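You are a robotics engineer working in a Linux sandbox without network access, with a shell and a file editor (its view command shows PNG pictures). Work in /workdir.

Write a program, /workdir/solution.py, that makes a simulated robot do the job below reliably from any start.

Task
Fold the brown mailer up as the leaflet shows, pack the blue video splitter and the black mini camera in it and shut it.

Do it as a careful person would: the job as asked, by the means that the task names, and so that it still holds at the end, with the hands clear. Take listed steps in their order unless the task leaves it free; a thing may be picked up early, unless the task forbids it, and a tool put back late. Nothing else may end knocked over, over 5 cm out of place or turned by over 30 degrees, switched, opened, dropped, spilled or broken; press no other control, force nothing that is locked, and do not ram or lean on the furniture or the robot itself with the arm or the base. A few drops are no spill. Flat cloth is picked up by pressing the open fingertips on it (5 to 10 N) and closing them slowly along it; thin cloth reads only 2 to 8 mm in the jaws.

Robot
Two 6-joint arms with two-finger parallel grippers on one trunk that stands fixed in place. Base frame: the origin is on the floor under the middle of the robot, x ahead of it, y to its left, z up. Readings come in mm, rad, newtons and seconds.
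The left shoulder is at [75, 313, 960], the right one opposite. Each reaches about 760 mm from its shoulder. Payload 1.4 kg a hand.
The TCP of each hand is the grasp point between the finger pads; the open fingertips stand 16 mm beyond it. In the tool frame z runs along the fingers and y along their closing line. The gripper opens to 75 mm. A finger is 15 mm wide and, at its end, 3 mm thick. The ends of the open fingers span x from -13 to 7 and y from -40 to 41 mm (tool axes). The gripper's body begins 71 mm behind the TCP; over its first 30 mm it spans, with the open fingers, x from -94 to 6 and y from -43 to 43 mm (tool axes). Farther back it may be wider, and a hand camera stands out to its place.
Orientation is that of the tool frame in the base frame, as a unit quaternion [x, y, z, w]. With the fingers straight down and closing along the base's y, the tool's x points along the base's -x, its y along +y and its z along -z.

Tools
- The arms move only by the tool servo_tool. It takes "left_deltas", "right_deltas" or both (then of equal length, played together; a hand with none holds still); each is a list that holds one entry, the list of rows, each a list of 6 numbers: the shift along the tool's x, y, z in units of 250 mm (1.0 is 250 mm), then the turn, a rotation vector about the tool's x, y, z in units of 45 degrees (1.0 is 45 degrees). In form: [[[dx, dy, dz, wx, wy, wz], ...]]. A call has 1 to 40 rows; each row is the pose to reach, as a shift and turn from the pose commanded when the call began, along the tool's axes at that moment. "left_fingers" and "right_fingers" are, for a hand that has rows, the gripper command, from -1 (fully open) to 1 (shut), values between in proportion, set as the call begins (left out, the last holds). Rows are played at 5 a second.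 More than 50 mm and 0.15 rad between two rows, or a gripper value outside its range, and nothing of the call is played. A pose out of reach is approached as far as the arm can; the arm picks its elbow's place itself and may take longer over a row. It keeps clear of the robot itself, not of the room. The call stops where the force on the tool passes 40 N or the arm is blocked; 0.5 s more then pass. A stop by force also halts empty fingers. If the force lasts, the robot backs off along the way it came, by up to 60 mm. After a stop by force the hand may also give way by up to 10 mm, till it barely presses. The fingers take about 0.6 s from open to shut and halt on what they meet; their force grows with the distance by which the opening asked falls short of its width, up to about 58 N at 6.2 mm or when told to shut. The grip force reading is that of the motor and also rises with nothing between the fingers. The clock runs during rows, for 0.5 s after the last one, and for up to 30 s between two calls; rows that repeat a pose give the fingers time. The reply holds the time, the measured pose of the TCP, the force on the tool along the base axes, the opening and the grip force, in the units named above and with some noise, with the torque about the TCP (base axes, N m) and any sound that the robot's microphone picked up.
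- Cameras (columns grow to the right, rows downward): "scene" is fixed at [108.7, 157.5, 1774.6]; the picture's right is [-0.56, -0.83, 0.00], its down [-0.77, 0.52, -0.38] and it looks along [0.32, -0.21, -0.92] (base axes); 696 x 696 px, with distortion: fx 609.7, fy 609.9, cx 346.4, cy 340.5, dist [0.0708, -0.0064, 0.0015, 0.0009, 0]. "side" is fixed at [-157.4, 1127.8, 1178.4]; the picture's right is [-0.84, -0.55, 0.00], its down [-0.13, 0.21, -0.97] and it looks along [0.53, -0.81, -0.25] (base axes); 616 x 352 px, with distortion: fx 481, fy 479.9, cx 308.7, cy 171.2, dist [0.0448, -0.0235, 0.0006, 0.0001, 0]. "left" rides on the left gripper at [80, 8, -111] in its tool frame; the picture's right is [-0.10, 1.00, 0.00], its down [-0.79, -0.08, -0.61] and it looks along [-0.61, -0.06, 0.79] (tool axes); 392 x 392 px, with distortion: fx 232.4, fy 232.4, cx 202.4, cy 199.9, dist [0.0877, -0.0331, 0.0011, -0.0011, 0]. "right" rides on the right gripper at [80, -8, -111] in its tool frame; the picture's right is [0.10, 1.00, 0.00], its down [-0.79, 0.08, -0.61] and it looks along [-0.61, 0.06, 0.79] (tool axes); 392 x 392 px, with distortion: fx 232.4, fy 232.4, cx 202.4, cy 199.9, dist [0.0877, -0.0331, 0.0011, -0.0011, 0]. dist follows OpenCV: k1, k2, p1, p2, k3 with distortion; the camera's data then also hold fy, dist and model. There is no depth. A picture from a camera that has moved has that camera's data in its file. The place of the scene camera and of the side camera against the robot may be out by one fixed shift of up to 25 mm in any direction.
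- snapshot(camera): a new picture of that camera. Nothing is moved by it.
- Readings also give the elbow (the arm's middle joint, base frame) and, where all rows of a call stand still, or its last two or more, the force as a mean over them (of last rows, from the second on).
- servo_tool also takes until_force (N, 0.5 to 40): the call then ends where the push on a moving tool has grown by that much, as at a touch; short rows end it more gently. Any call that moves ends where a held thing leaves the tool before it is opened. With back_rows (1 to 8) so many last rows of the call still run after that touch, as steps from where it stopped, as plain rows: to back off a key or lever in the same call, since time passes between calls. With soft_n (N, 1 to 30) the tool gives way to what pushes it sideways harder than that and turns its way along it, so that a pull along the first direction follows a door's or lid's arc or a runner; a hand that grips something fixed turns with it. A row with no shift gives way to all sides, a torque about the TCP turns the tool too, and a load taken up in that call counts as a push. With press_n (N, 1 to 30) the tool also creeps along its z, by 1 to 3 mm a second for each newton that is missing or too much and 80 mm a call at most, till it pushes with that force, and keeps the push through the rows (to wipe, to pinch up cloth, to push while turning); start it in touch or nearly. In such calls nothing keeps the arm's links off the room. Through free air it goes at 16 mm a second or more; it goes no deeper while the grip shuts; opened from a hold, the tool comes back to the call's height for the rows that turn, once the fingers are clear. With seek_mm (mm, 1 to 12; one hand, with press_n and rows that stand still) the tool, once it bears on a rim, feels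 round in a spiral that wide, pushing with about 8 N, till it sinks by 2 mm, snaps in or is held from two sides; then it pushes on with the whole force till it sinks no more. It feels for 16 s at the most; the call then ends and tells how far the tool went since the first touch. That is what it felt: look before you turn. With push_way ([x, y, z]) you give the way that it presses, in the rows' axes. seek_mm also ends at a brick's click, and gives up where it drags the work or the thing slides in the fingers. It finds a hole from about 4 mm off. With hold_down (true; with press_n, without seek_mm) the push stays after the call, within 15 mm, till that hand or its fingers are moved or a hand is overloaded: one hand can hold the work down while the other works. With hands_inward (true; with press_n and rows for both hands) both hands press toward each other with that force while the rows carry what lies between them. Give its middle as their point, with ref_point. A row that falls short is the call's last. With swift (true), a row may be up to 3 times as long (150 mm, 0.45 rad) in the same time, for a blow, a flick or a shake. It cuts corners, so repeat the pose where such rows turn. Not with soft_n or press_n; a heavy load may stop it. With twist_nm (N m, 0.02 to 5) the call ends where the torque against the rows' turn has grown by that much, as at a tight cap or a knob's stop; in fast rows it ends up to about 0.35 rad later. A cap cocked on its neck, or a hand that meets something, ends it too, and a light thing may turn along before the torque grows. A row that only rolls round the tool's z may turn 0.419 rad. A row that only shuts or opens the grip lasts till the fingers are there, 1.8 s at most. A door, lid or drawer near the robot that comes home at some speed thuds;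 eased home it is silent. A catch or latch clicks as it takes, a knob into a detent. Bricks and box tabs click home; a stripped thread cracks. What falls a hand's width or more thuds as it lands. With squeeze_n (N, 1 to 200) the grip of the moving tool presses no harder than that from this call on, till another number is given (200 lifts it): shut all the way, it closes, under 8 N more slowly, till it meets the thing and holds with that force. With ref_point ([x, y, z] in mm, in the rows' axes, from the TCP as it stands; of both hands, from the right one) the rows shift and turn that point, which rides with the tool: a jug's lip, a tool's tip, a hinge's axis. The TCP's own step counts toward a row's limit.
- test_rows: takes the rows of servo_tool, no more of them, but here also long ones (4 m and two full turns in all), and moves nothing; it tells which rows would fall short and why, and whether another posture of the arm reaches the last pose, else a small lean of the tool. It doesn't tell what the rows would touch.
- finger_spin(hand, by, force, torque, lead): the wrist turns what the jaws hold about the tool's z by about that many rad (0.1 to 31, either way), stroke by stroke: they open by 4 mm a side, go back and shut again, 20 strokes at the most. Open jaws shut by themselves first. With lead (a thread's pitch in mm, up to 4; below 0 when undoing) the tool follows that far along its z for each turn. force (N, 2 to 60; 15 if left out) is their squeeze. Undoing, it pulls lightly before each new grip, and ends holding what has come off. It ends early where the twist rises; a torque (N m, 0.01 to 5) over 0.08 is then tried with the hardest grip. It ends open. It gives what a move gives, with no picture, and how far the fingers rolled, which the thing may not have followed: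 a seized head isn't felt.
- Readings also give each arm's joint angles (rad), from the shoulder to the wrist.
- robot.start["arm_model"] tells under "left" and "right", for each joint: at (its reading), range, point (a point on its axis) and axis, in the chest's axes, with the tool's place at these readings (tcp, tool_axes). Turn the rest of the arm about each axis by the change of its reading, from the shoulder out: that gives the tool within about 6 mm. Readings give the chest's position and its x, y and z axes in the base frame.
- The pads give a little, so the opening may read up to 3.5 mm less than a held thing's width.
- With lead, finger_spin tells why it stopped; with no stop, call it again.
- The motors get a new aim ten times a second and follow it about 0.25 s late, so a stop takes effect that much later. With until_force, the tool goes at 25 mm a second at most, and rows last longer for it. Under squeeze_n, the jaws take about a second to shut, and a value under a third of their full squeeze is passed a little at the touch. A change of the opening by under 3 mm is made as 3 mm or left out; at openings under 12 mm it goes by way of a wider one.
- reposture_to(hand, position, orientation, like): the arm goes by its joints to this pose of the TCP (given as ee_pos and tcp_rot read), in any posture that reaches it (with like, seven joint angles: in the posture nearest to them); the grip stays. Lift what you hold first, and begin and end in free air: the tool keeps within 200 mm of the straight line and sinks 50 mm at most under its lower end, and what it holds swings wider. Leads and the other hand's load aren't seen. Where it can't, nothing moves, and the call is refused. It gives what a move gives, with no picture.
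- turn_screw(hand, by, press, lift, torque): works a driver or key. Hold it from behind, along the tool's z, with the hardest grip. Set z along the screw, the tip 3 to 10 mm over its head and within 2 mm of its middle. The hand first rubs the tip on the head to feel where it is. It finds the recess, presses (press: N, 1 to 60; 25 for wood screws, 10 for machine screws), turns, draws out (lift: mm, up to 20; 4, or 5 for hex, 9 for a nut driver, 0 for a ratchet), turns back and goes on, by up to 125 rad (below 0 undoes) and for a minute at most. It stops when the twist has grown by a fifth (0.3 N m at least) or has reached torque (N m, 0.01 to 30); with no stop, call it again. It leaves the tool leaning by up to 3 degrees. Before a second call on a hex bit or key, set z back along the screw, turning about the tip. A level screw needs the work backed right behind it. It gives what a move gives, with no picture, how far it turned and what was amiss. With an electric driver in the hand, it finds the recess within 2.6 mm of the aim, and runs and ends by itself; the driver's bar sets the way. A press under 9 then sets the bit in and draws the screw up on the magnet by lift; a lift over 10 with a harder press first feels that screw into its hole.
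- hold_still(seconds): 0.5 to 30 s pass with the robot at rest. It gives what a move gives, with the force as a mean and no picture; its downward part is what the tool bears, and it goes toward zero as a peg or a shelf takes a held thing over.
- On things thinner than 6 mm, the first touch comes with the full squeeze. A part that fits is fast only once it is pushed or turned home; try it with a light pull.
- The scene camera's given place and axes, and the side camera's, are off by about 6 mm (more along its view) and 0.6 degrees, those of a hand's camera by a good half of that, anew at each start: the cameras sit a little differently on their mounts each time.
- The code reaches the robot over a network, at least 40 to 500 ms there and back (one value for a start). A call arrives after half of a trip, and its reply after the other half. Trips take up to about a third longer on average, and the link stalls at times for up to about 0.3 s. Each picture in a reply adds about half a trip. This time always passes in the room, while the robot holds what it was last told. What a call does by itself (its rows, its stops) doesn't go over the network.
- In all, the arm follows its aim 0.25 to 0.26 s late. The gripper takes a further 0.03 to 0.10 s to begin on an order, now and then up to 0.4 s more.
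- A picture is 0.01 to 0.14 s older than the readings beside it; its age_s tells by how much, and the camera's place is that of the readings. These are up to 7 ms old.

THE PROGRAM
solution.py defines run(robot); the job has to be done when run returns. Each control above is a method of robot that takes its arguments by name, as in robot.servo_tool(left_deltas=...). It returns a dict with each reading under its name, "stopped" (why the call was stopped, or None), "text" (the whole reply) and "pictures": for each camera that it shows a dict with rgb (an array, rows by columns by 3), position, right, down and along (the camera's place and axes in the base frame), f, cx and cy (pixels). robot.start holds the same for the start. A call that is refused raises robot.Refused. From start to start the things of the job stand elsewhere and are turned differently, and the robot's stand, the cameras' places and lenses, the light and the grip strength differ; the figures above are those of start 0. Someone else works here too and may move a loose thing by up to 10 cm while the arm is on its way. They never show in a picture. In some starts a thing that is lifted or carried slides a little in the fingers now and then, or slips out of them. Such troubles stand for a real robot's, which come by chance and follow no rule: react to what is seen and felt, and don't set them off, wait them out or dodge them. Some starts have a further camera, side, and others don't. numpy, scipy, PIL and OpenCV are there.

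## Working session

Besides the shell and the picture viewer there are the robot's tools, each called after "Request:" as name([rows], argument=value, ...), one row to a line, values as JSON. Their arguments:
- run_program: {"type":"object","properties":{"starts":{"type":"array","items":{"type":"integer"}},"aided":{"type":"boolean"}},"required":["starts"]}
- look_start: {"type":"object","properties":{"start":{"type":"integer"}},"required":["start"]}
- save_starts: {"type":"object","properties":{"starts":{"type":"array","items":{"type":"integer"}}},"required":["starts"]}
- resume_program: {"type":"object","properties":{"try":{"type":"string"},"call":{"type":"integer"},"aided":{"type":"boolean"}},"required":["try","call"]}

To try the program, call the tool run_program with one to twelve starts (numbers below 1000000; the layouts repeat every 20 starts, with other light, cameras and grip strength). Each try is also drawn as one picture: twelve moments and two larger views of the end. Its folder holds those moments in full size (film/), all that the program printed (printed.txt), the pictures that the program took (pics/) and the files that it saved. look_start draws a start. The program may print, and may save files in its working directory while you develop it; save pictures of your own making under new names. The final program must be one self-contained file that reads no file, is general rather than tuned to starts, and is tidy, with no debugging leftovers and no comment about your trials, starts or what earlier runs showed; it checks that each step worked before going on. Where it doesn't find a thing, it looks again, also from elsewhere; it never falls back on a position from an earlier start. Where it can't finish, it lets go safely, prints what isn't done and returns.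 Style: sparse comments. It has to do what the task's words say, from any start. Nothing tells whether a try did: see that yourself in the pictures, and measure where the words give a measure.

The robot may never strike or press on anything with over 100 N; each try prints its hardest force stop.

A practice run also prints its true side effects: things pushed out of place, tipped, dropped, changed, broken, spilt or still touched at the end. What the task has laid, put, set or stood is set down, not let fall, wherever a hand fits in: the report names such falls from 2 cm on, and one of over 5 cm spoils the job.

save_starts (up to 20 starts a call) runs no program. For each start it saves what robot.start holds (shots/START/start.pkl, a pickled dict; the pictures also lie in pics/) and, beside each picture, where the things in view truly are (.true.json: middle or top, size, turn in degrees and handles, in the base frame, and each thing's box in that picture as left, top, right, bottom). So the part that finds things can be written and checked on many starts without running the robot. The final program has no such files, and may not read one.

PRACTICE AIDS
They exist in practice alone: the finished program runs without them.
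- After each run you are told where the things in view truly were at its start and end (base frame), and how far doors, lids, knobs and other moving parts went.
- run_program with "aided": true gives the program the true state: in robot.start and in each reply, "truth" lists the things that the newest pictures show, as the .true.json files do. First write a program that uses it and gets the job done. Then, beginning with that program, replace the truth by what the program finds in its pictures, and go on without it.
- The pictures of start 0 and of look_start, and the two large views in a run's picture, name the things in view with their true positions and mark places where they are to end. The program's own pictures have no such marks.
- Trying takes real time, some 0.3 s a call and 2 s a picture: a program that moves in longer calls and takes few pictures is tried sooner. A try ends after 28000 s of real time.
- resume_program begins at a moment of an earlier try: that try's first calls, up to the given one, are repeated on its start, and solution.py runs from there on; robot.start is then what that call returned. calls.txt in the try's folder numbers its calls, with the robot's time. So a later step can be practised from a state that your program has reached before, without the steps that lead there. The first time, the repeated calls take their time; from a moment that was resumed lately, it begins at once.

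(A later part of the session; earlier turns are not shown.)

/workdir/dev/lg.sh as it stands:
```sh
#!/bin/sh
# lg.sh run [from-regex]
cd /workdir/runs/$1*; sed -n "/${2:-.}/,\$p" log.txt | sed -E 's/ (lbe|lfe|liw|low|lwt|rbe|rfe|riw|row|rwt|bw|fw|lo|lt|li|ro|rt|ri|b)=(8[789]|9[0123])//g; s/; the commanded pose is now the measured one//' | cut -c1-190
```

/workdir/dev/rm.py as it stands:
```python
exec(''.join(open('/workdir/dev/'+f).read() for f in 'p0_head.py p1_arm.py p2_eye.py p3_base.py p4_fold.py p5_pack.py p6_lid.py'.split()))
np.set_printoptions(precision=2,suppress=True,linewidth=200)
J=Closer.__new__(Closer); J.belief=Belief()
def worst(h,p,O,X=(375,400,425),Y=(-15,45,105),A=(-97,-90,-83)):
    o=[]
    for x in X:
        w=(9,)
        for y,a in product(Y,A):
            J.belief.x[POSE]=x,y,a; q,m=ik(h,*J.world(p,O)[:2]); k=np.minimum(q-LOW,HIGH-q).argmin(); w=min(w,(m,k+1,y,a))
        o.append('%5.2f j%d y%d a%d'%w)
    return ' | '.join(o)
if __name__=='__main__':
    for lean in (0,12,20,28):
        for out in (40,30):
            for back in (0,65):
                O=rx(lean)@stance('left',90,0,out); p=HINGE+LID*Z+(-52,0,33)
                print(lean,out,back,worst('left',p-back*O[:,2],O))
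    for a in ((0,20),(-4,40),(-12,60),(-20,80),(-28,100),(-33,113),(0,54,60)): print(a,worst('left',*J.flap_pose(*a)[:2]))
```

```bash
cd /workdir/dev && cat p2_eye.py
```

```text
# ---------------------------------------------------------------- the mailer's shape

U, V, Z = np.eye(3)
CARD = 3.


def blank():
    """Each panel: parent, the way it lies from its crease, and its outline, which begins with that crease."""
    wall = lambda s: [(-105, 59 * s), (105, 59 * s), (105, 127 * s), (-105, 127 * s)]
    corner = [(92, 285), (89.5, 293.5), (84, 300), (75, 303)]
    panels = {'base': (None, V, [(-108.5, -59), (108.5, -59), (108.5, 59), (-108.5, 59)]),
              'front': ('base', -V, wall(-1)), 'back': ('base', V, wall(1)),
              'lid': ('back', V, [(-97, 127), (97, 127), (97, 241.3), (-97, 241.3)]),
              'flap': ('lid', V, [(-92, 241.3), (92, 241.3)] + corner + [(-u, v) for u, v in corner[::-1]])}
    for h, s in (('left', -1), ('right', 1)):
        put = lambda points, t=1: [(u * s, v * t) for u, v in points]
        ear = [(105, 125.5), (105, 62), (155, 62), (159, 66), (159, 110), (133, 124)]
        panels[h + ' front ear'] = ('front', s * U, put(ear, -1))
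        panels[h + ' back ear'] = ('back', s * U, put(ear))
        panels[h + ' wing'] = ('lid', s * U, put([(97, 235), (97, 130), (112, 133), (128, 143), (143, 158.5), (156, 179), (156, 214)]))
        panels[h + ' outer'] = ('base', s * U, put([(108.5, 59.4), (108.5, -59.4), (176.3, -59.4), (176.3, 59.4)]))
        panels[h + ' top'] = (h + ' outer', s * U, put([(176.3, 55), (176.3, -55), (183.1, -55), (183.1, 55)]))
        panels[h + ' inner'] = (h + ' top', s * U, put([(183.1, 55), (183.1, -55), (249.5, -54), (249.5, 54)]))
    return {k: (parent, way, np.array([(u, v, CARD / 2) for u, v in outline])) for k, (parent, way, outline) in panels.items()}


PANELS = blank()
NAMES = list(PANELS)
SLOTS = [np.array([(s * u, t * v, CARD / 2) for u, v in ((99.5, 20), (104, 20), (104, 43), (99.5, 43))])
         for s in (-1, 1) for t in (-1, 1)]


def hinged(folds):
    """Turn and shift of each panel from its place in the flat blank."""
    poses = {}
    for a, (name, (parent, way, outline)) in zip(folds, PANELS.items()):
        R, t = poses[parent] if parent else (np.eye(3), np.zeros(3))
        fold = rx(a * way[1]) if way[1] else ry(-a * way[0])
        poses[name] = R @ fold, t + R @ (outline[0] - fold @ outline[0])
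    return np.array([p[0] for p in poses.values()]), np.array([p[1] for p in poses.values()])


def sides(outline):
    """Start, end and outward normal of each side of a convex outline."""
    a, b = outline, np.roll(outline, -1, 0)
    n = np.cross(b - a, Z) / np.linalg.norm(b - a, axis=1)[:, None]
    return a, b, n * np.sign(((a - outline.mean(0)) * n).sum(1))[:, None]


def inside(outline, points, margin=0.):
    a, _, n = sides(outline)
    return (points @ n.T - (a * n).sum(1)).max(-1) < margin


def marks(gap=5.):
    """Points along all edges: panel, place, outward normal, and the panel that folds there (-1 on a cut edge)."""
    rows = []
    for k, (name, (parent, _, outline)) in enumerate(PANELS.items()):
        for shape, sign in [(outline, 1)] + [(slot, -1) for slot in SLOTS if not parent]:
            for a, b, n in zip(*sides(shape)):
                count = round(np.linalg.norm(b - a) / gap)
                for p in a + (b - a) * (np.arange(count)[:, None] + .5) / max(count, 1):
                    joined = [j for j, other in enumerate(PANELS.values()) if j != k and inside(other[2], p + .5 * n)]
                    if not (name == 'front' and abs(p[0]) < 12 and p[1] < -100):
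                        rows.append((k, p, sign * n, max(k, joined[0]) if joined else -1))
    return [np.array(column) for column in zip(*rows)]


OWNER, PLACE, OUTWARD, CREASE = marks()


# ---------------------------------------------------------------- seeing

class View:
    """A picture and the camera that took it."""

    def __init__(self, picture):
        self.eye = np.array(picture['position'], float)
        self.axes = Rot.from_matrix(np.array([picture[k] for k in ('right', 'down', 'along')]).T).as_matrix()
        self.focal, self.middle = vec(picture['f'], picture.get('fy', picture['f'])), vec(picture['cx'], picture['cy'])
        self.dist = np.array(picture.get('dist', [0] * 5), float)
        self.rgb = cv2.GaussianBlur(picture['rgb'].astype(np.float32), (0, 0), .7)
        self.size = vec(*self.rgb.shape[1::-1])
        self.light = np.log(self.rgb.mean(2) + 8)
        self.warm = np.log((self.rgb[..., 0] + 8) / (self.rgb[..., 2] + 8))
        top = self.rgb.max(2)
        self.dark = top < .3 * np.percentile(top, 92)
        solid = cv2.morphologyEx(self.dark.astype(np.uint8), cv2.MORPH_OPEN, np.ones((7, 7)))
        self.hidden = cv2.dilate(solid, np.ones((9, 9))).astype(np.float32)
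        self.tone = np.percentile(self.warm[self.hidden == 0], 85)

    def project(self, points, eye=None, axes=None):
        d = (points - (self.eye if eye is None else eye)) @ (self.axes if axes is None else axes)
        depth = np.maximum(d[..., 2], .3 * np.linalg.norm(d, axis=-1))
        x, y = d[..., 0] / depth, d[..., 1] / depth
        k1, k2, p1, p2 = self.dist[:4]
        r = np.minimum(x * x + y * y, 1.8)
        s = 1 + k1 * r + k2 * r * r
        return self.middle + self.focal * np.stack([x * s + 2 * p1 * x * y + p2 * (r + 2 * x * x),
                                                    y * s + p1 * (r + 2 * y * y) + 2 * p2 * x * y], -1)

    def ground(self, pixel, z, eye, axes):
        ray = axes @ np.r_[cv2.undistortPoints(((pixel - self.middle) / self.focal)[None, None], np.eye(3), self.dist).ravel(), 1]
        return eye + ray * (z - eye[2]) / min(ray[2], -.01)

    def sample(self, image, pixels, border=0):
        p = pixels.astype(np.float32)
        return cv2.remap(image, p[..., 0], p[..., 1], cv2.INTER_LINEAR, borderValue=border)

    def table_end(self, eye, axes):
        """The y at which the bright table top ends on the right, or None."""
        x, y = np.meshgrid(np.arange(300, 640, 8.), np.arange(-100, -460, -3.), indexing='ij')
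        pixels = self.project(np.stack([x, y, np.full(x.shape, TABLE)], -1), eye, axes)
        bright = self.sample(self.rgb.mean(2), np.clip(pixels, 0, self.size - 1))
        drop = np.median(bright[:, :-4] - bright[:, 4:], 0) / np.median(bright[:, :10])
        return y[0, 2 + drop.argmax()] if drop.max() > .25 else None

    def fingertip(self, guess):
        x, y = int(guess[0]) - 16, int(guess[1]) - 14
        patch = cv2.resize(self.rgb[y:y + 36, x:x + 33].max(2), None, fx=4, fy=4, interpolation=cv2.INTER_CUBIC)
        mask = (patch < np.percentile(patch, (8, 70)).mean()).astype(np.uint8)
        mask = cv2.morphologyEx(mask, cv2.MORPH_OPEN, cv2.getStructuringElement(cv2.MORPH_ELLIPSE, (13, 13)))
        count, label = cv2.connectedComponents(mask)
        rows, columns = np.nonzero(label == np.bincount(label[-1], minlength=count + 1)[1:].argmax() + 1)
        near = (rows > rows.min(initial=999) + 4) & (rows < rows.min(initial=999) + 16)
        return vec(x + (columns[near].mean() + .5) / 4 - .5, y + rows.min() / 4 - .5) if near.any() else vec(0, 0)

    def edges(self, folds, eye, axes):
        """The marks in sight from eye, in the mailer's frame, and what lies round each."""
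        R, t = hinged(folds)
        face = np.sign(((eye - t) * R[:, :, 2]).sum(1) - CARD / 2)
        flat = PLACE + Z * CARD / 2 * face[OWNER, None]
        points = np.einsum('nij,nj->ni', R[OWNER], flat) + t[OWNER]
        outward = np.einsum('nij,nj->ni', R[OWNER], OUTWARD)
        sight = points - eye
        far = np.linalg.norm(sight, axis=1)
        pixels = self.project(points, eye, axes)
        k = np.flatnonzero((np.abs(np.r_[folds, 90])[CREASE] > 35) & (np.abs((sight * R[OWNER, :, 2]).sum(1)) > .1 * far)
                           & ((pixels > 4) & (pixels < self.size - 5)).all(1))
        covered, backed = np.zeros((2, len(k)), bool)
        rays = np.array([sight[k] + 2.5 * outward[k], sight[k] - 2.5 * outward[k]])
        for j, (_, _, outline) in enumerate(PANELS.values()):
            origin, way = (eye - t[j]) @ R[j], rays @ R[j]
            s = (CARD / 2 - origin[2]) / np.where(np.abs(way[..., 2]) < 1e-6, 1e-6, way[..., 2])
            hit = inside(outline, origin + s[..., None] * way) & (OWNER[k] != j) & (s > 0)
            covered |= hit[1] & (s[1] < 1) | hit[0] & (s[0] < 1 - 8 / far[k])
            backed |= hit[0]
        k, backed = k[~covered], backed[~covered]
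        along = self.project(points[k] + np.cross(R[OWNER[k], :, 2], outward[k]), eye, axes) - pixels[k]
        normal = along[:, ::-1] * (1, -1) / (np.linalg.norm(along, axis=1)[:, None] + 1e-9)
        normal *= np.sign(((self.project(points[k] + outward[k], eye, axes) - pixels[k]) * normal).sum(1))[:, None]
        cut = (CREASE[k] < 0) & ((sight[k] * outward[k]).sum(1) < -.15 * far[k])
        return Edges(k, flat[k], points[k], pixels[k], normal, backed, cut)

    def response(self, edges, span):
        """How much each place along each mark's normal looks like the end of a card face."""
        steps = np.arange(-span - 2, span + 2.1, .5)
        line = edges.pixels[:, None] + steps[:, None] * edges.normal[:, None]
        side = edges.normal[:, None, ::-1] * (1, -1)
        light, warm = (sum(self.sample(image, line + k * side) for k in (-1.2, 0, 1.2)) / 3 for image in (self.light, self.warm))
        dim, pale = light[:, 1:-7] - light[:, 7:-1], warm[:, 1:-7] - warm[:, 7:-1]
        brown = np.clip((np.maximum(warm[:, :-8], warm[:, 1:-7]) - self.tone + .42) / .2, 0, 1)
        value = np.where(edges.cut[:, None], np.maximum(dim, 0) / .5 + pale / .6, np.where(edges.backed[:, None], dim / .25, pale / .3))
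        value = np.maximum(value, -dim / .25 * edges.backed[:, None])
        clear = self.sample(self.hidden, line, 1) < .1
        clear = clear[:, :-8] & clear[:, 8:]
        return steps[4:-4], np.tanh(np.maximum(value, 0)) * brown * clear, clear, brown


Edges = namedtuple('Edges', 'number flat points pixels normal backed cut')
POSE, FOLDS = slice(0, 3), slice(33, 33 + len(NAMES))
ERRORS = {'scene': slice(3, 9), 'left': slice(9, 21), 'right': slice(21, 33)}
SLACK = vec(1.5, 1.5, 1.5, .4, .4, .4)


class Belief:
    """The mailer's place and folds, and the errors of the scene camera and the arms, with their covariance."""

    def __init__(self):
        arm = np.r_[.8, 1.2, 1.5, 2.2, 1.8, 2.5, SLACK]
        self.P = np.diag(np.r_[9, 9, 3, 14, 14, 16, .8, .8, .8, arm, arm, np.full(len(NAMES), .1)] ** 2)
        self.x = np.zeros(len(self.P))
        self.mount = {h: vec(80, 8 * SIGN[h], -111) for h in HANDS}

    def frame(self, x=None):
        x = self.x if x is None else x
        return vec(x[0], x[1], TABLE), rz(x[2])

    def fold(self, name):
        return self.x[FOLDS][NAMES.index(name)]

    def expect(self, folds, doubt=6):
        for name, angle in folds.items():
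            self.reset(FOLDS.start + NAMES.index(name), angle, doubt)

    def reset(self, k, value, doubt):
        self.x[k], self.P[k], self.P[:, k] = value, 0, 0
        self.P[k, k] = np.diag(doubt ** 2) if isinstance(k, slice) else doubt ** 2

    def stir(self, shift, turn):
        self.P[POSE, POSE] += np.diag(vec(shift, shift, turn) ** 2)
        self.P[FOLDS, FOLDS] += np.diag(np.where(np.abs(self.x[FOLDS]) > 5, 1.5, .1))

    def camera(self, view, name, q, x):
        """The camera's place and axes in the base frame."""
        error = x[ERRORS[name]]
        tilt = ex(np.radians(error[-3:]))
        if name == 'scene':
            return view.eye + error[:3], tilt @ view.axes
        tip, R = fk(name, q + np.radians(error[:6]))[:2]
        return tip + error[6:9] + tilt @ R @ (self.mount[name] - TIP), tilt @ R @ fk(name, q)[1].T @ view.axes

    def relative(self, view, name, q, x):
        (origin, turn), (eye, axes) = self.frame(x), self.camera(view, name, q, x)
        return turn.T @ (eye - origin), turn.T @ axes

    def gauge(self, view, h, q, width):
        """Finds where a hand's camera sits from its open fingertips."""
        axes = fk(h, q)[1].T @ view.axes
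        tips = np.array([(6.6, s * (width / 2 + 1.9), 16) for s in (-1, 1)])
        seen = np.array([view.fingertip(p) for p in view.project(tips, self.mount[h], axes)])
        found = least_squares(lambda eye: (view.project(tips, eye, axes) - seen).ravel(), self.mount[h])
        good = np.abs(found.fun).max() < 1 and np.linalg.norm(found.x - self.mount[h]) < 14
        if good:
            self.mount[h] = found.x
        return good

    def match(self, view, name, q, x):
        """Fits the edges from the guess x: the state, its covariance, and which marks were found and which in the open."""
        used = np.r_[POSE, ERRORS[name], FOLDS]
        prior, P = np.linalg.inv(self.P), self.P

        def image(x, edges):
            R, t = hinged(x[FOLDS])
            k = OWNER[edges.number]
            return view.project(np.einsum('nij,nj->ni', R[k], edges.flat) + t[k], *self.relative(view, name, q, x))

        for share in (1, .55, .3, .15, .08):
            edges = view.edges(x[FOLDS], *self.relative(view, name, q, x))
            if len(edges.number) < 12:
                return self.x, self.P, edges.number[:0], edges.number
            J = np.zeros((len(edges.number), len(x)))
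            for k in used:
                J[:, k] = ((image(x + np.eye(len(x))[k] * .01, edges) - edges.pixels) * edges.normal).sum(1) * 100
            doubt = np.clip(np.sqrt(((J @ self.P) * J).sum(1)), 0, 14) * share
            steps, value, clear, _ = view.response(edges, int(2 * doubt.max()) + 3)
            move = np.zeros(len(x))
            for narrow in (1.2, .9, .7, .55, .45):
                width = np.hypot(doubt * narrow, 1.1)
                like = value ** 3 * np.exp(-.5 * ((steps - (J @ move)[:, None]) / width[:, None]) ** 2)
                total = like.sum(1)
                weight = .3 * total / (total + .25) / (1.8 + .15 * width ** 2)
                P = np.linalg.inv(prior + J.T @ (J * weight[:, None]))
                move = P @ (J.T @ (weight * (like * steps).sum(1) / (total + 1e-9)) + prior @ (self.x - x))
            x = x + move
        near = np.abs(steps - (J @ move)[:, None]) <= 1.5
        return x, P, edges.number[(value * near).max(1) > .35], edges.number[(clear & near).any(1)]

    def sweep(self, view, name, q, shift, turn, best=3):
        """The likeliest places of the mailer within this shift and turn of the believed one."""
        edges = view.edges(self.x[FOLDS], *self.relative(view, name, q, self.x))
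        keep = np.flatnonzero(~edges.backed)
        keep = keep[::len(keep) // 130 + 1]
        if len(keep) < 10:
            return []
        eye, axes = self.camera(view, name, q, self.x)
        step = max(shift / 22, 3)
        scale = view.focal[0] / np.linalg.norm(eye - self.frame()[0]) * step
        warm = cv2.GaussianBlur(np.clip(view.warm, view.tone - .4, view.tone), (0, 0), max(scale * .5, 1))
        grid = np.arange(-shift, shift + 1, step)
        shifts = np.stack(np.meshgrid(grid, grid, [0]), -1).reshape(-1, 3)
        guesses = []
        for a in np.arange(-turn, turn + .1, step / 2.5):
            points = edges.points[keep] @ rz(self.x[2] + a).T + self.frame()[0]
            pixels = view.project(points + shifts[:, None], eye, axes)
            c, s = np.cos(np.radians(a)), np.sin(np.radians(a))
            across = edges.normal[keep] @ vec((c, -s), (s, c)) * (scale * .8 + 1)
            step_down = view.sample(warm, pixels - across) - view.sample(warm, pixels + across)
            score = (np.clip(step_down, -.1, .3) * (view.sample(view.hidden, pixels, 1) < .5)).sum(1)
            guesses.append((score.max(), *shifts[score.argmax(), :2], a))
        chosen = []
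        for _, *move in sorted(guesses, reverse=True):
            if all(np.abs((np.array(move) - other) * (1, 1, 2.5)).max() > 2.5 * step for other in chosen):
                chosen.append(np.array(move))
        return [self.x + np.r_[move, np.zeros(len(self.x) - 3)] for move in chosen[:best]]

    def scan(self, view, name, q, x, panel, angles):
        """The angle of this panel's fold that explains the picture best, and by what lead over distant ones."""
        x, seat, k, scores = x.copy(), self.relative(view, name, q, x), NAMES.index(panel), []
        for x[FOLDS.start + k] in angles:
            edges = view.edges(x[FOLDS], *seat)
            _, value, clear, brown = view.response(edges, 2) if len(edges.number) else np.zeros((4, 0, 1))
            score = value.max(1) - (1.35 - brown.max(1) - .15 * edges.backed) * clear.any(1)
            scores.append(score[CREASE[edges.number] != k].sum())
        best = np.argmax(scores + 4 * np.exp(-.5 * ((angles - self.fold(panel)) / 12) ** 2))
        return angles[best], scores[best] - max(np.array(scores)[np.abs(angles - angles[best]) > 14], default=0)
```

```bash
cd /workdir/dev && sh lg.sh 043_start300 "== wings" | cut -c1-260 | head -80
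```

```text
== wings call 252 wall 1162
unpark:3 #253 522s L -91,-153,257 e5,-0,-3 F-3,-3,-2 w75/0 l=-0 @400,102,-91
route:11 #254 526s L -174,72,185 e-0,8,-0 F1,-3,-0 w50/0 l=-0 @400,102,-91
  see left OK 205 212 pose 400.5,106.9,-89.8 moved -2.2,2.2,0.2 f=90
crease_win:5 #256 528s L -133,61,143 e0,-0,1 F-1,2,1 w50/0 l=-0 @400,102,-91
crease_win:6 #257 530s L -133,62,142 e0,0,1 F-1,4,-1 w2/58 l=-0 @399,102,-90
unpark:3 #258 532s R 296,-140,260 e-10,11,0 F-0,0,0 w75/0 l=-0 @399,102,-91
route:11 #259 536s R 175,61,184 e1,-1,-1 F1,-4,-1 w50/0 l=-0 @399,102,-90
  see right OK 216 231 pose 399.9,107.4,-89.4 moved -0.6,0.5,0.5 f=90
crease_win:5 #261 538s R 132,59,139 e-1,-2,-2 F0,-0,1 w50/0 l=-0 @399,102,-90
crease_win:6 #262 541s R 132,60,138 e-1,-1,-3 F2,-3,0 w2/58 l=-0 @399,102,-91
crease_win:7 #263 544s L -117,30,143 e1,-1,1 F-1,4,-0 w2/58 | R 118,29,139 e0,-2,-3 F0,2,1 w2/58 l=-1 llw=54 rlw=55 @396,102,-90
crease_win:9 #264 547s L -87,25,143 e1,-0,1 F-3,-2,1 w2/58 l=-1 llw=103 rlw=54 @397,102,-91
crease_win:10 #265 549s L -118,31,143 e-1,-0,0 F0,-4,1 w2/58 l=-0 llw=55 rlw=54 @396,102,-91
crease_win:9 #266 552s R 89,23,140 e-0,-2,-2 F5,-2,-1 w2/58 l=-1 llw=55 rlw=102 @396,102,-91
crease_win:10 #267 555s R 118,32,140 e0,0,-2 F-4,4,-1 w2/58 l=-1 llw=55 rlw=55 @397,102,-90
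crease_win:11 #268 556s L -118,32,143 e-1,0,0 F-0,-2,1 w18/0 | R 118,31,142 e1,0,-0 F-2,2,-0 w18/0 l=-1 llw=53 rlw=52 @397,102,-90
crease_win:12 #269 557s L -144,2,187 e0,0,0 F2,1,-2 w18/0 | R 143,2,188 e-1,1,1 F-2,3,1 w18/0 llw=53 rlw=52 @397,102,-90
  see left OK 383 411 pose 400.8,107.6,-89.8 moved 0.9,0.3,-0.4 f=90 lw=50 rw=52
  see left OK 401 424 pose 401.1,107.8,-89.8 moved 0.4,0.1,-0.0 f=90 lw=56 rw=52
  MEASURE left left wing 56 true 53 lead 14.8
  see right OK 344 376 pose 399.6,105.0,-90.1 moved -1.5,-2.8,-0.3 f=91 lw=56 lt=86 rw=52
  see right OK 360 393 pose 399.7,104.8,-90.1 moved 0.1,-0.2,0.0 f=91 lw=56 lt=86 li=94 rw=56
  MEASURE right right wing 56 true 52 lead 14.3
== flap call 271 wall 1296
route:11 #272 562s R 102,-26,104 e-3,-2,-1 F3,-0,-0 w45/0 l=-1 llw=53 rlw=52 @397,102,-90
  see right OK 109 163 pose 397.3,107.3,-89.1 moved -2.4,2.5,0.9 f=91 lw=56 lt=85 li=94 rw=55
crease_fla:4 #274 564s R 104,-10,48 e-1,-2,-2 F-0,-0,2 w45/0 l=-1 llw=53 rlw=52 @397,102,-90
crease_fla:5 #275 566s R 104,-9,47 e-1,-1,-3 F-0,-1,3 w9/58 l=-1 llw=53 rlw=52 @397,104,-91
crease_fla:6 #276 567s R 104,-11,46 e-1,-3,-4 F0,1,7 w9/58 l=-1 llw=53 rlw=52 @397,104,-90
route:11 #277 570s L -92,87,267 e2,23,1 F-0,-5,-2 w50/0 l=-1 llw=53 rlw=52 @397,104,-90
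crease_fla:9 #278 572s L -69,44,240 e-17,-18,23 F-3,-0,3 w50/0 l=-3 llw=53 rlw=52 @397,104,-91
crease_fla:10 #279 574s L -56,35,228 e-4,-28,11 F-0,-0,0 w0/45 l=-1 llw=52 rlw=52 @397,104,-91
crease_fla:10 #280 576s L -55,34,228 e-3,-28,11 F-1,-1,-0 w40/0 l=-1 llw=52 rlw=52 @397,104,-91
  UPSET ('left', 'right')
back_off:5 #281 578s L -58,9,231 e-3,-25,3 F-1,2,0 w48/0 | R 105,-14,45 e1,-3,-1 F1,-1,-1 w30/0 l=-1 llw=52 rlw=52 @397,104,-91
   TEXT ['left hand out of reach, approached as far as the arm can: row 2 (row 2: joint 4 at its end (1 is at the shoulder); short by 11.0 mm and 0.017 rad)']
back_off:6 #282 579s L -68,14,249 e5,-23,-2 F1,-4,-2 w48/0 | R 104,-34,67 e-0,-3,-1 F-1,1,-2 w30/0 l=-1 llw=52 rlw=52 @397,104,-91
back_off:7 #283 581s L -75,66,271 e-1,30,0 F0,-4,-2 w48/0 | R 104,-33,140 e-1,-2,-0 F-1,1,-1 w30/0 l=-1 llw=52 rlw=52 @397,104,-91
  AGAIN flap
route:11 #284 583s R 107,-27,103 e2,-3,-2 F-1,0,1 w45/0 l=-1 llw=52 rlw=52 @397,104,-91
  see right OK 121 179 pose 397.3,106.8,-88.9 moved 0.0,-0.4,0.2 f=91 lw=56 lt=85 li=94 rw=55
crease_fla:4 #286 585s R 106,-10,49 e1,-2,-1 F-1,-1,2 w45/0 l=-1 llw=52 rlw=52 @397,104,-91
crease_fla:5 #287 587s R 105,-9,49 e-0,-1,-1 F-1,-0,2 w9/58 l=-1 llw=52 rlw=52 @397,102,-90
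crease_fla:6 #288 588s R 105,-10,47 e0,-2,-3 F-3,0,11 w9/58 l=-1 llw=52 rlw=52 @397,102,-90
route:11 #289 594s L -97,89,264 e-3,25,-3 F-0,-4,-2 w51/0 l=-1 llw=52 rlw=52 @397,102,-90
crease_fla:9 #290 595s L -71,52,245 e-19,-10,28 F-7,2,9 w51/0 l=-4 llw=52 rlw=52 @397,102,-90
crease_fla:10 #291 598s L -54,39,226 e-2,-23,9 F-1,2,1 w0/43 l=1 llw=52 rlw=52 @397,102,-90
crease_fla:10 #292 599s L -53,39,226 e-1,-24,9 F0,1,1 w40/0 l=-3 llw=52 rlw=52 @397,102,-90
  UPSET ('left', 'right')
back_off:5 #293 601s L -56,14,228 e-2,-25,3 F-0,-1,-2 w48/0 | R 107,-13,46 e1,-3,-2 F1,-1,-0 w30/0 l=-1 llw=52 rlw=52 @397,102,-90
   TEXT ['left hand out of reach, approached as far as the arm can: row 2 (row 2: joint 4 at its end (1 is at the shoulder); short by 9.0 mm and 0.0 rad)']
back_off:6 #294 602s L -69,17,249 e3,-24,-0 F0,-3,-2 w48/0 | R 104,-30,72 e-1,-0,2 F-2,2,-1 w30/0 l=-1 llw=52 rlw=52 @397,102,-90
back_off:7 #295 604s L -72,68,266 e1,26,-3 F1,-4,-1 w48/0 | R 104,-32,140 e-2,-2,-0 F-0,1,-2 w30/0 l=-1 llw=52 rlw=52 @397,102,-90
  AGAIN flap
route:11 #296 606s R 102,-27,103 e-3,-2,-2 F-0,-1,1 w45/0 l=-1 llw=52 rlw=52 @397,102,-90
  see right OK 159 211 pose 399.2,106.3,-89.3 moved 1.9,-0.5,-0.4 f=90 lw=56 lt=85 li=94 rw=55
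crease_fla:4 #298 608s R 106,-10,51 e1,-2,1 F1,-1,2 w45/0 l=-1 llw=52 rlw=52 @397,102,-90
crease_fla:5 #299 610s R 106,-11,49 e1,-3,-1 F1,-1,1 w9/58 l=-1 llw=52 riw=94 rlw=52 @397,101,-90
crease_fla:6 #300 611s R 106,-12,48 e1,-4,-2 F0,-1,10 w9/58 l=-1 llw=52 riw=94 rlw=52 @397,101,-90
route:11 #301 612s L -94,97,264 e-0,32,-2 F0,-4,-3 w51/0 l=-1 llw=52 riw=94 rlw=52 @397,101,-90
   TEXT ['left hand out of reach, approached as far as the arm can: row 2 (row 2: joint 4 at its end (1 is at the shoulder); short by 20.0 mm and 0.07 rad)']
crease_fla:9 #302 614s L -85,59,255 e-33,-4,38 F-1,7,3 w51/0 l=-1 llw=52 riw=94 rlw=52 @397,101,-90
crease_fla:10 #303 616s L -49,56,224 e3,-7,7 F-0,2,2 w0/42 l=-2 llw=52 riw=94 rlw=52 @397,101,-90
crease_fla:10 #304 617s L -50,55,223 e2,-8,6 F-0,2,1 w40/0 l=-7 llw=52 riw=94 rlw=52 @397,101,-90
FAILED
== fail call 304 wall 1418
  UPSET ('left', 'right')
back_off:5 #305 619s L -49,51,224 e1,-4,1 F-0,3,1 w48/0 | R 108,-15,44 e1,-3,-3 F0,-1,-1 w30/0 l=-5 llw=52 rlw=52 rwt=86 @397,101,-90 tilt 2
back_off:6 #306 620s L -67,50,251 e2,-5,5 F1,-4,-2 w48/0 | R 105,-32,71 e-2,-1,1 F-3,3,-2 w30/0 l=-1 llw=52 rlw=52 rwt=86 @397,101,-90
back_off:7 #307 622s L -67,59,271 e3,4,6 F0,1,1 w48/0 | R 105,-32,141 e-1,-0,1 F0,1,-2 w30/0 l=-1 llw=52 rlw=52 rwt=86 @397,101,-90
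route:11 #308 626s L -95,-155,265 e1,-7,5 F0,2,1 w75/0 l=-1 llw=52 rlw=52 rwt=86 @397,101,-90
park:6 #309 629s L -373,-196,247 e-7,-2,2 F1,-1,-0 w75/0 l=-1 llw=52 rlw=52 rwt=86 @397,101,-90
route:11 #310 631s R 301,-142,260 e-3,11,-0 F-2,0,-0 w75/0 llw=52 rlw=52 rwt=86 @397,101,-90
park:6 #311 634s R 576,-207,241 e2,-1,-4 F-2,-1,-1 w75/0 llw=52 @397,101,-90
== end call 311 wall 1444
```

```bash
cd /workdir/dev && python3 rm.py; cat lg.sh sm.sh ls.sh sw.sh mk.sh
```

```text
0 40 0  0.23 j4 y105 a-97 |  0.16 j4 y105 a-97 |  0.07 j4 y105 a-97
0 40 65 -0.09 j4 y105 a-97 | -0.18 j4 y105 a-97 | -0.44 j4 y105 a-97
0 30 0  0.21 j4 y105 a-97 |  0.14 j4 y105 a-97 | -0.11 j4 y-15 a-97
0 30 65 -0.09 j4 y105 a-97 | -0.25 j4 y-15 a-97 | -0.99 j4 y-15 a-97
12 40 0  0.54 j4 y105 a-97 |  0.50 j4 y105 a-97 |  0.45 j4 y105 a-97
12 40 65  0.25 j4 y105 a-97 |  0.21 j4 y105 a-97 |  0.16 j4 y105 a-97
12 30 0  0.53 j4 y105 a-97 |  0.49 j4 y105 a-97 |  0.44 j4 y105 a-97
12 30 65  0.27 j4 y105 a-97 |  0.23 j4 y105 a-97 |  0.18 j4 y105 a-97
20 40 0  0.56 j6 y105 a-97 |  0.54 j6 y105 a-97 |  0.53 j6 y105 a-97
20 40 65  0.40 j6 y105 a-97 |  0.40 j6 y105 a-97 |  0.39 j6 y105 a-97
20 30 0  0.65 j6 y105 a-97 |  0.63 j6 y105 a-97 |  0.61 j6 y105 a-97
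20 30 65  0.49 j4 y105 a-97 |  0.47 j4 y105 a-97 |  0.44 j4 y105 a-97
28 40 0  0.56 j6 y105 a-97 |  0.54 j6 y105 a-97 |  0.53 j6 y105 a-97
28 40 65  0.40 j6 y105 a-97 |  0.39 j6 y105 a-97 |  0.39 j6 y105 a-97
28 30 0  0.64 j6 y105 a-97 |  0.63 j6 y105 a-97 |  0.61 j6 y105 a-97
28 30 65  0.55 j6 y105 a-97 |  0.54 j6 y105 a-97 |  0.52 j6 y105 a-97
(0, 20)  0.56 j6 y105 a-97 |  0.55 j6 y105 a-97 |  0.53 j6 y105 a-97
(-4, 40)  0.56 j6 y105 a-97 |  0.54 j6 y105 a-97 |  0.53 j6 y105 a-97
(-12, 60)  0.51 j3 y105 a-83 |  0.54 j6 y105 a-97 |  0.52 j6 y105 a-97
(-20, 80)  0.34 j3 y105 a-83 |  0.43 j3 y105 a-83 |  0.52 j6 y105 a-97
(-28, 100)  0.23 j3 y105 a-83 |  0.33 j3 y105 a-83 |  0.43 j3 y105 a-83
(-33, 113) -0.01 j4 y105 a-83 |  0.06 j4 y105 a-83 |  0.13 j4 y105 a-83
(0, 54, 60)  0.31 j3 y105 a-83 |  0.37 j3 y105 a-83 |  0.40 j6 y105 a-97
#!/bin/sh
# lg.sh run [from-regex]
cd /workdir/runs/$1*; sed -n "/${2:-.}/,\$p" log.txt | sed -E 's/ (lbe|lfe|liw|low|lwt|rbe|rfe|riw|row|rwt|bw|fw|lo|lt|li|ro|rt|ri|b)=(8[789]|9[0123])//g; s/; the commanded pose is now the measured one//' | cut -c1-190
#!/bin/sh
# sm.sh run : short summary of each start
for d in /workdir/runs/$1*; do echo "--- $(basename $d)"; grep -E "^==|FAILED|UPSET|AGAIN|MEASURE|TEXT|BAD|SPOT" $d/log.txt | awk '
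/^==/{printf "[%s %s] ",$2,$4; next}
/MEASURE/{n=NF; if (($(n-4)-$(n-2))^2>49) printf "M(%s %s %s %s/%s) ",$2,$3,$4,$(n-4),$(n-2); next}
/TEXT/{ if ($0~/limit/) printf "FORCE "; else if ($0~/blocked/) printf "BLOCK "; else if ($0~/left the tool/) printf "left "; else if ($0~/reach/) printf "reach "; else if ($0~/click/) printf "click "; else if ($0~/thud/) printf "THUD "; else printf "text "; next}
/BAD/{printf "BAD(%s) ",$2; next}
/SPOT/{ if ($0~/ None [0t ]/) printf "none(%s) ",$2; next}
{printf "%s ",$1}'; echo; done
#!/bin/sh
sh /workdir/dev/lg.sh $1 "${2:-== shut}" | grep -v "^route\|^park" | sed -E 's/ (llw|rlw|lwt|rwt|liw|lw|rw|lo|ro|lt|li|rfe|rbe|lfe|lbe|f|b)=[0-9]+//g' | cut -c1-130
#!/bin/sh
grep -E "^side_wall:(1[6-9]|2[0-9]|3[0-9]) |^lock|TEXT|FAIL" /workdir/runs/$1*/log.txt | sed -E 's/ (lbe|rbe|l)=[-0-9]*//g; s/@.*//; s/side_wall//; s/ (low|row|rfe|lfe|bw)=(89|90|91)//g' | cut -c1-130
#!/bin/sh
# mk.sh [NNN stage]
cd /workdir/dev; sh build.sh p4_fold.py p5_pack.py p6_lid.py p7_job.py dbg.py m8.py
if [ -n "$1" ]; then sed -i "s/^RESUME=None/RESUME=('$1','$2')/" ../solution.py; grep "^== $2 " ../runs/$1_*/log.txt; fi
```

```bash
cd /workdir/dev && for s in 301 302 303 304 305 306 307 309 310; do echo "--$s"; sh lg.sh 043_start$s "== flap" | sed -n '/== tuckw/q;p' | grep -E "^route:11.* L |crease_fla:(9|10|12|13)|MEASURE|TEXT" | sed -E 's/ (llw|rlw|lwt|rwt|liw|riw|lw|rw|lo|ro|lt|li|rfe|rbe|lfe|lbe|f|b)=[0-9]+//g; s/\| R.*w9.58//' | cut -c1-120; done
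```

```text
--301
route:11 #256 481s L -95,62,268 e-1,-2,1 F-1,-4,-2 w50/0 l=-1 @410,25,-86
crease_fla:9 #257 483s L -51,61,216 e1,-3,-1 F0,3,1 w50/0 l=-1 @410,25,-86
crease_fla:10 #258 485s L -51,61,216 e1,-2,-1 F-1,-2,0 w2/51 l=1 @410,25,-86
crease_fla:12 #259 489s L -54,91,177 e-2,2,6 F1,-2,5 w2/51 bw=84 l=-21 tf=108 @410,25,-86
crease_fla:13 #260 491s L -51,32,205 e1,-0,2 F3,4,0 w2/51 | R 104,-6,49 e-1,2,-1 F-0,-0,1 w9/51 l=2 tf=51 @411,25,-86
  MEASURE right flap 54 true 52 lead -2.7
--302
route:11 #249 482s L -94,57,265 e-0,-3,-2 F0,-3,-2 w50/0 l=-1 @402,103,-82
crease_fla:9 #250 483s L -51,58,216 e1,-2,-1 F-0,-1,2 w50/0 l=-1 @402,103,-82
crease_fla:10 #251 485s L -51,59,215 e1,-1,-2 F-0,1,2 w2/54 l=2 @402,103,-82
crease_fla:12 #252 489s L -53,91,177 e-1,2,6 F0,-3,4 w2/53 bw=84 l=-20 tf=106 @403,103,-82
crease_fla:13 #253 491s L -52,31,203 e0,-1,-0 F0,5,0 w2/54 | R 105,-8,47 e0,0,-3 F4,-3,1 w9/54 l=3 tf=50 @404,104,-82
  MEASURE right flap 47 true 50 lead 1.5
--303
route:11 #250 435s L -94,70,267 e0,4,1 F-0,-2,-1 w50/0 l=-1 @404,61,-86
crease_fla:9 #251 437s L -51,64,217 e1,-0,0 F-1,5,2 w50/0 l=-1 @404,61,-86
crease_fla:10 #252 439s L -51,63,216 e1,-1,-1 F-0,1,0 w2/50 l=-0 @404,61,-86
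crease_fla:12 #253 443s L -54,90,176 e-2,2,5 F0,-3,4 w2/50 bw=84 l=-21 tf=108 @405,61,-86
crease_fla:13 #254 445s L -52,33,204 e0,0,1 F2,4,-0 w2/50 | R 105,-7,50 e0,1,0 F-1,-1,2 w9/50 l=0 tf=52 @406,61,-86
  MEASURE right flap 52 true 52 lead -2.6
--304
route:11 #276 475s L -94,66,265 e-0,1,-2 F-1,-3,-2 w50/0 l=-1 @387,61,-88
crease_fla:9 #277 476s L -50,64,217 e2,0,1 F0,2,2 w50/0 l=-1 @387,61,-88
crease_fla:10 #278 478s L -50,66,217 e2,2,0 F-0,3,3 w2/56 l=2 @387,61,-88
crease_fla:12 #279 482s L -52,91,178 e-0,2,7 F1,-3,5 w2/56 bw=84 l=-18 tf=105 @388,61,-88
crease_fla:13 #280 484s L -51,32,204 e1,0,1 F1,3,0 w2/56 | R 105,-9,47 e0,-1,-3 F-1,-0,1 w9/56 l=4 tf=49 @389,62,-88
  MEASURE right flap 51 true 50 lead 2.5
--305
route:11 #252 451s L -93,77,265 e1,14,-1 F-1,-3,-1 w50/0 l=-1 @408,69,-90
crease_fla:9 #253 452s L -51,62,216 e1,-1,-1 F1,4,0 w50/0 l=-1 @408,69,-90
crease_fla:10 #254 454s L -51,62,215 e1,-0,-2 F0,4,1 w2/58 l=1 @408,69,-90
crease_fla:12 #255 458s L -54,92,177 e-2,3,6 F1,-2,4 w2/57 bw=84 l=-22 tf=108 @408,69,-90
crease_fla:13 #256 460s L -53,34,205 e-1,2,1 F3,5,-0 w2/58  l=1 tf=52 @408,70,-90
  MEASURE right flap 52 true 53 lead -2.0
--306
route:11 #248 453s L -93,69,266 e1,6,-1 F-1,-7,-3 w50/0 l=-1 @402,14,-91
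crease_fla:9 #249 454s L -51,60,216 e1,-2,-0 F-0,5,2 w50/0 l=-1 @402,14,-91
crease_fla:10 #250 456s L -51,61,214 e1,-2,-3 F0,1,0 w2/57 l=0 @402,14,-91
crease_fla:12 #251 460s L -55,93,178 e-3,4,6 F1,-3,5 w2/57 bw=84 l=-21 tf=108 @402,15,-92
crease_fla:13 #252 462s L -53,33,204 e-1,1,1 F3,4,-1 w2/57 | R 104,-9,48 e-1,-1,-2 F-0,1,1 w9/57 l=1 tf=51 @402,16,-92
  MEASURE right flap 51 true 52 lead -0.5
--307
route:11 #264 495s L -94,63,265 e-1,-1,-1 F-0,-4,-2 w50/0 l=-1 @377,60,-88
crease_fla:9 #265 496s L -53,61,218 e-1,-2,1 F-1,3,2 w50/0 l=-1 @377,60,-88
crease_fla:10 #266 498s L -53,62,217 e-1,-1,1 F-1,2,2 w2/50 l=0 @377,60,-88
crease_fla:12 #267 503s L -55,89,175 e-3,0,4 F-1,-3,4 w2/49 bw=84 l=-20 tf=106 @377,60,-89
crease_fla:13 #268 504s L -53,32,205 e-1,-0,2 F1,4,-0 w2/50 | R 106,-8,49 e1,-0,-1 F-1,0,0 w9/50 l=1 tf=52 @377,60,-88
  MEASURE right flap 54 true 52 lead 3.8
--309
route:11 #255 437s L -94,62,265 e-0,-2,-1 F-2,-5,-3 w50/0 l=-1 @393,-16,-90
crease_fla:9 #256 439s L -51,61,217 e1,-2,0 F-0,-1,0 w50/0 l=-1 @393,-16,-90
crease_fla:10 #257 440s L -51,62,214 e1,-1,-3 F-0,2,2 w2/58 l=-0 @393,-16,-90
crease_fla:12 #258 444s L -54,92,176 e-2,3,5 F-1,-3,4 w2/58 bw=84 l=-22 tf=108 @393,-16,-91
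crease_fla:13 #259 446s L -52,32,203 e0,-0,0 F2,4,1 w2/57  l=0 tf=52 @393,-15,-90
  MEASURE right flap 54 true 53 lead 0.0
--310
route:11 #251 441s L -92,70,264 e1,9,-2 F-1,-4,-2 w50/0 l=-0 @396,96,-86
crease_fla:9 #252 442s L -51,59,218 e1,-2,1 F-1,4,1 w50/0 l=-0 @396,96,-86
crease_fla:10 #253 444s L -51,58,217 e1,-2,0 F-1,3,1 w2/53 l=1 @396,96,-86
crease_fla:12 #254 448s L -54,92,174 e-2,3,3 F-0,-3,4 w2/54 bw=84 l=-22 tf=109 @397,96,-87
crease_fla:13 #255 450s L -52,32,204 e0,0,1 F2,4,0 w2/54 | R 104,-8,49 e-1,-0,-1 F-1,-0,0 w9/54 l=2 tf=53 @397,98,-86
  MEASURE right flap 52 true 53 lead -2.8
```

```bash
cd /workdir/dev && grep -h -B1 -A1 "out of reach" ../runs/043_start308/log.txt | cut -c1-170 | head -70
```

```text
route:11 #191 339s R 262,-133,259 e-7,19,-1 F0,-1,-1 w75/0 fw=89 l=0 rbe=90 rfe=90 riw=90 row=90 rwt=90 @397,58,-92
   TEXT ['right hand out of reach, approached as far as the arm can: row 2 (row 2: joint 4 at its end (1 is at the shoulder); short by 15.0 mm and 0.035 rad)']
park:6 #192 340s R 296,-150,261 e-243,52,16 F-2,2,1 w75/0 fw=89 l=0 rbe=90 rfe=90 riw=90 row=90 rwt=90 @397,58,-92
--
route:11 #193 343s R 257,-140,255 e-11,12,-5 F1,-1,-1 w75/0 bw=89 fw=89 l=0 rbe=90 rfe=90 riw=90 row=90 rwt=90 @397,58,-92
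   TEXT ['right hand out of reach, approached as far as the arm can: row 2 (row 2: joint 4 at its end (1 is at the shoulder); short by 10.0 mm and 0.017 rad)']
park:6 #194 344s R 300,-151,261 e-238,50,16 F-1,1,1 w75/0 fw=89 l=0 rbe=90 rfe=90 riw=90 row=90 rwt=90 @397,58,-92
--
route:11 #196 347s R 261,-138,255 e-7,14,-5 F1,-3,-1 w75/0 bw=89 fw=89 l=0 rbe=90 rfe=90 riw=90 row=90 rwt=90 @397,58,-92
   TEXT ['right hand out of reach, approached as far as the arm can: row 2 (row 2: joint 4 at its end (1 is at the shoulder); short by 8.0 mm and 0.017 rad)']
park:6 #197 348s R 302,-152,261 e-236,50,16 F-1,1,1 w75/0 fw=89 l=0 rbe=90 rfe=90 riw=90 row=90 rwt=90 @397,58,-92
--
route:11 #211 378s R 263,-134,258 e-7,21,-2 F0,0,-0 w75/0 bw=89 fw=89 l=0 rbe=90 rfe=90 riw=90 row=90 rwt=90 @396,58,-92
   TEXT ['right hand out of reach, approached as far as the arm can: row 2 (row 2: joint 4 at its end (1 is at the shoulder); short by 18.0 mm and 0.035 rad)']
park:6 #212 379s R 295,-152,263 e-246,51,18 F-2,3,2 w75/0 fw=89 l=0 rbe=90 rfe=90 riw=90 row=90 rwt=90 @396,58,-92
--
route:11 #213 382s R 260,-139,257 e-10,16,-3 F-1,1,1 w75/0 bw=89 fw=89 l=0 rbe=90 rfe=90 riw=90 row=90 rwt=90 @396,58,-92
   TEXT ['right hand out of reach, approached as far as the arm can: row 2 (row 2: joint 4 at its end (1 is at the shoulder); short by 10.0 mm and 0.017 rad)']
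park:6 #214 383s R 303,-155,261 e-237,48,16 F-2,1,1 w75/0 fw=89 l=0 rbe=90 rfe=90 riw=90 row=90 rwt=90 @396,58,-92
--
route:11 #216 387s R 261,-141,256 e-9,14,-4 F1,-1,-1 w75/0 bw=89 fw=89 l=0 rbe=90 rfe=90 riw=90 row=90 rwt=90 @396,58,-92
   TEXT ['right hand out of reach, approached as far as the arm can: row 2 (row 2: joint 4 at its end (1 is at the shoulder); short by 10.0 mm and 0.017 rad)']
park:6 #217 388s R 303,-154,260 e-238,49,15 F-0,0,-0 w75/0 fw=89 l=0 rbe=90 rfe=90 riw=90 row=90 rwt=90 @396,58,-92
--
shut:21 #408 730s L 9,6,94 e-3,44,26 F-4,1,15 w75/2 bw=91 fw=90 l=20 llw=25 lwt=91 rbe=90 rfe=90 riw=85 rlw=87 row=90 rwt=94 tf=88 @284,16,-55
   TEXT ['left hand out of reach, approached as far as the arm can: row 5 (row 5: the arm would meet the other arm; short by 18.0 mm and 0.0 rad)']
shut:22 #409 732s L 14,-35,183 e2,4,11 F-0,0,-1 w75/0 bw=91 fw=90 l=23 llw=25 lwt=90 rbe=90 rfe=90 riw=85 rlw=87 row=90 rwt=94 tf=71 @276,12,-51
--
route:11 #415 743s R 158,-149,259 e6,19,-1 F0,-0,-2 w75/0 bw=91 fw=90 l=18 rbe=90 rfe=90 riw=85 rlw=87 row=90 rwt=94 tf=66 @268,1,-60
   TEXT ['right hand out of reach, approached as far as the arm can: row 2 (row 2: joint 4 at its end (1 is at the shoulder); short by 14.0 mm and 0.035 rad)']
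park:6 #416 744s R 175,-184,261 e-165,183,16 F0,3,1 w75/0 bw=91 fw=90 l=18 rbe=90 rfe=90 riw=85 rlw=87 row=90 rwt=94 tf=66 @268,1,-60
```

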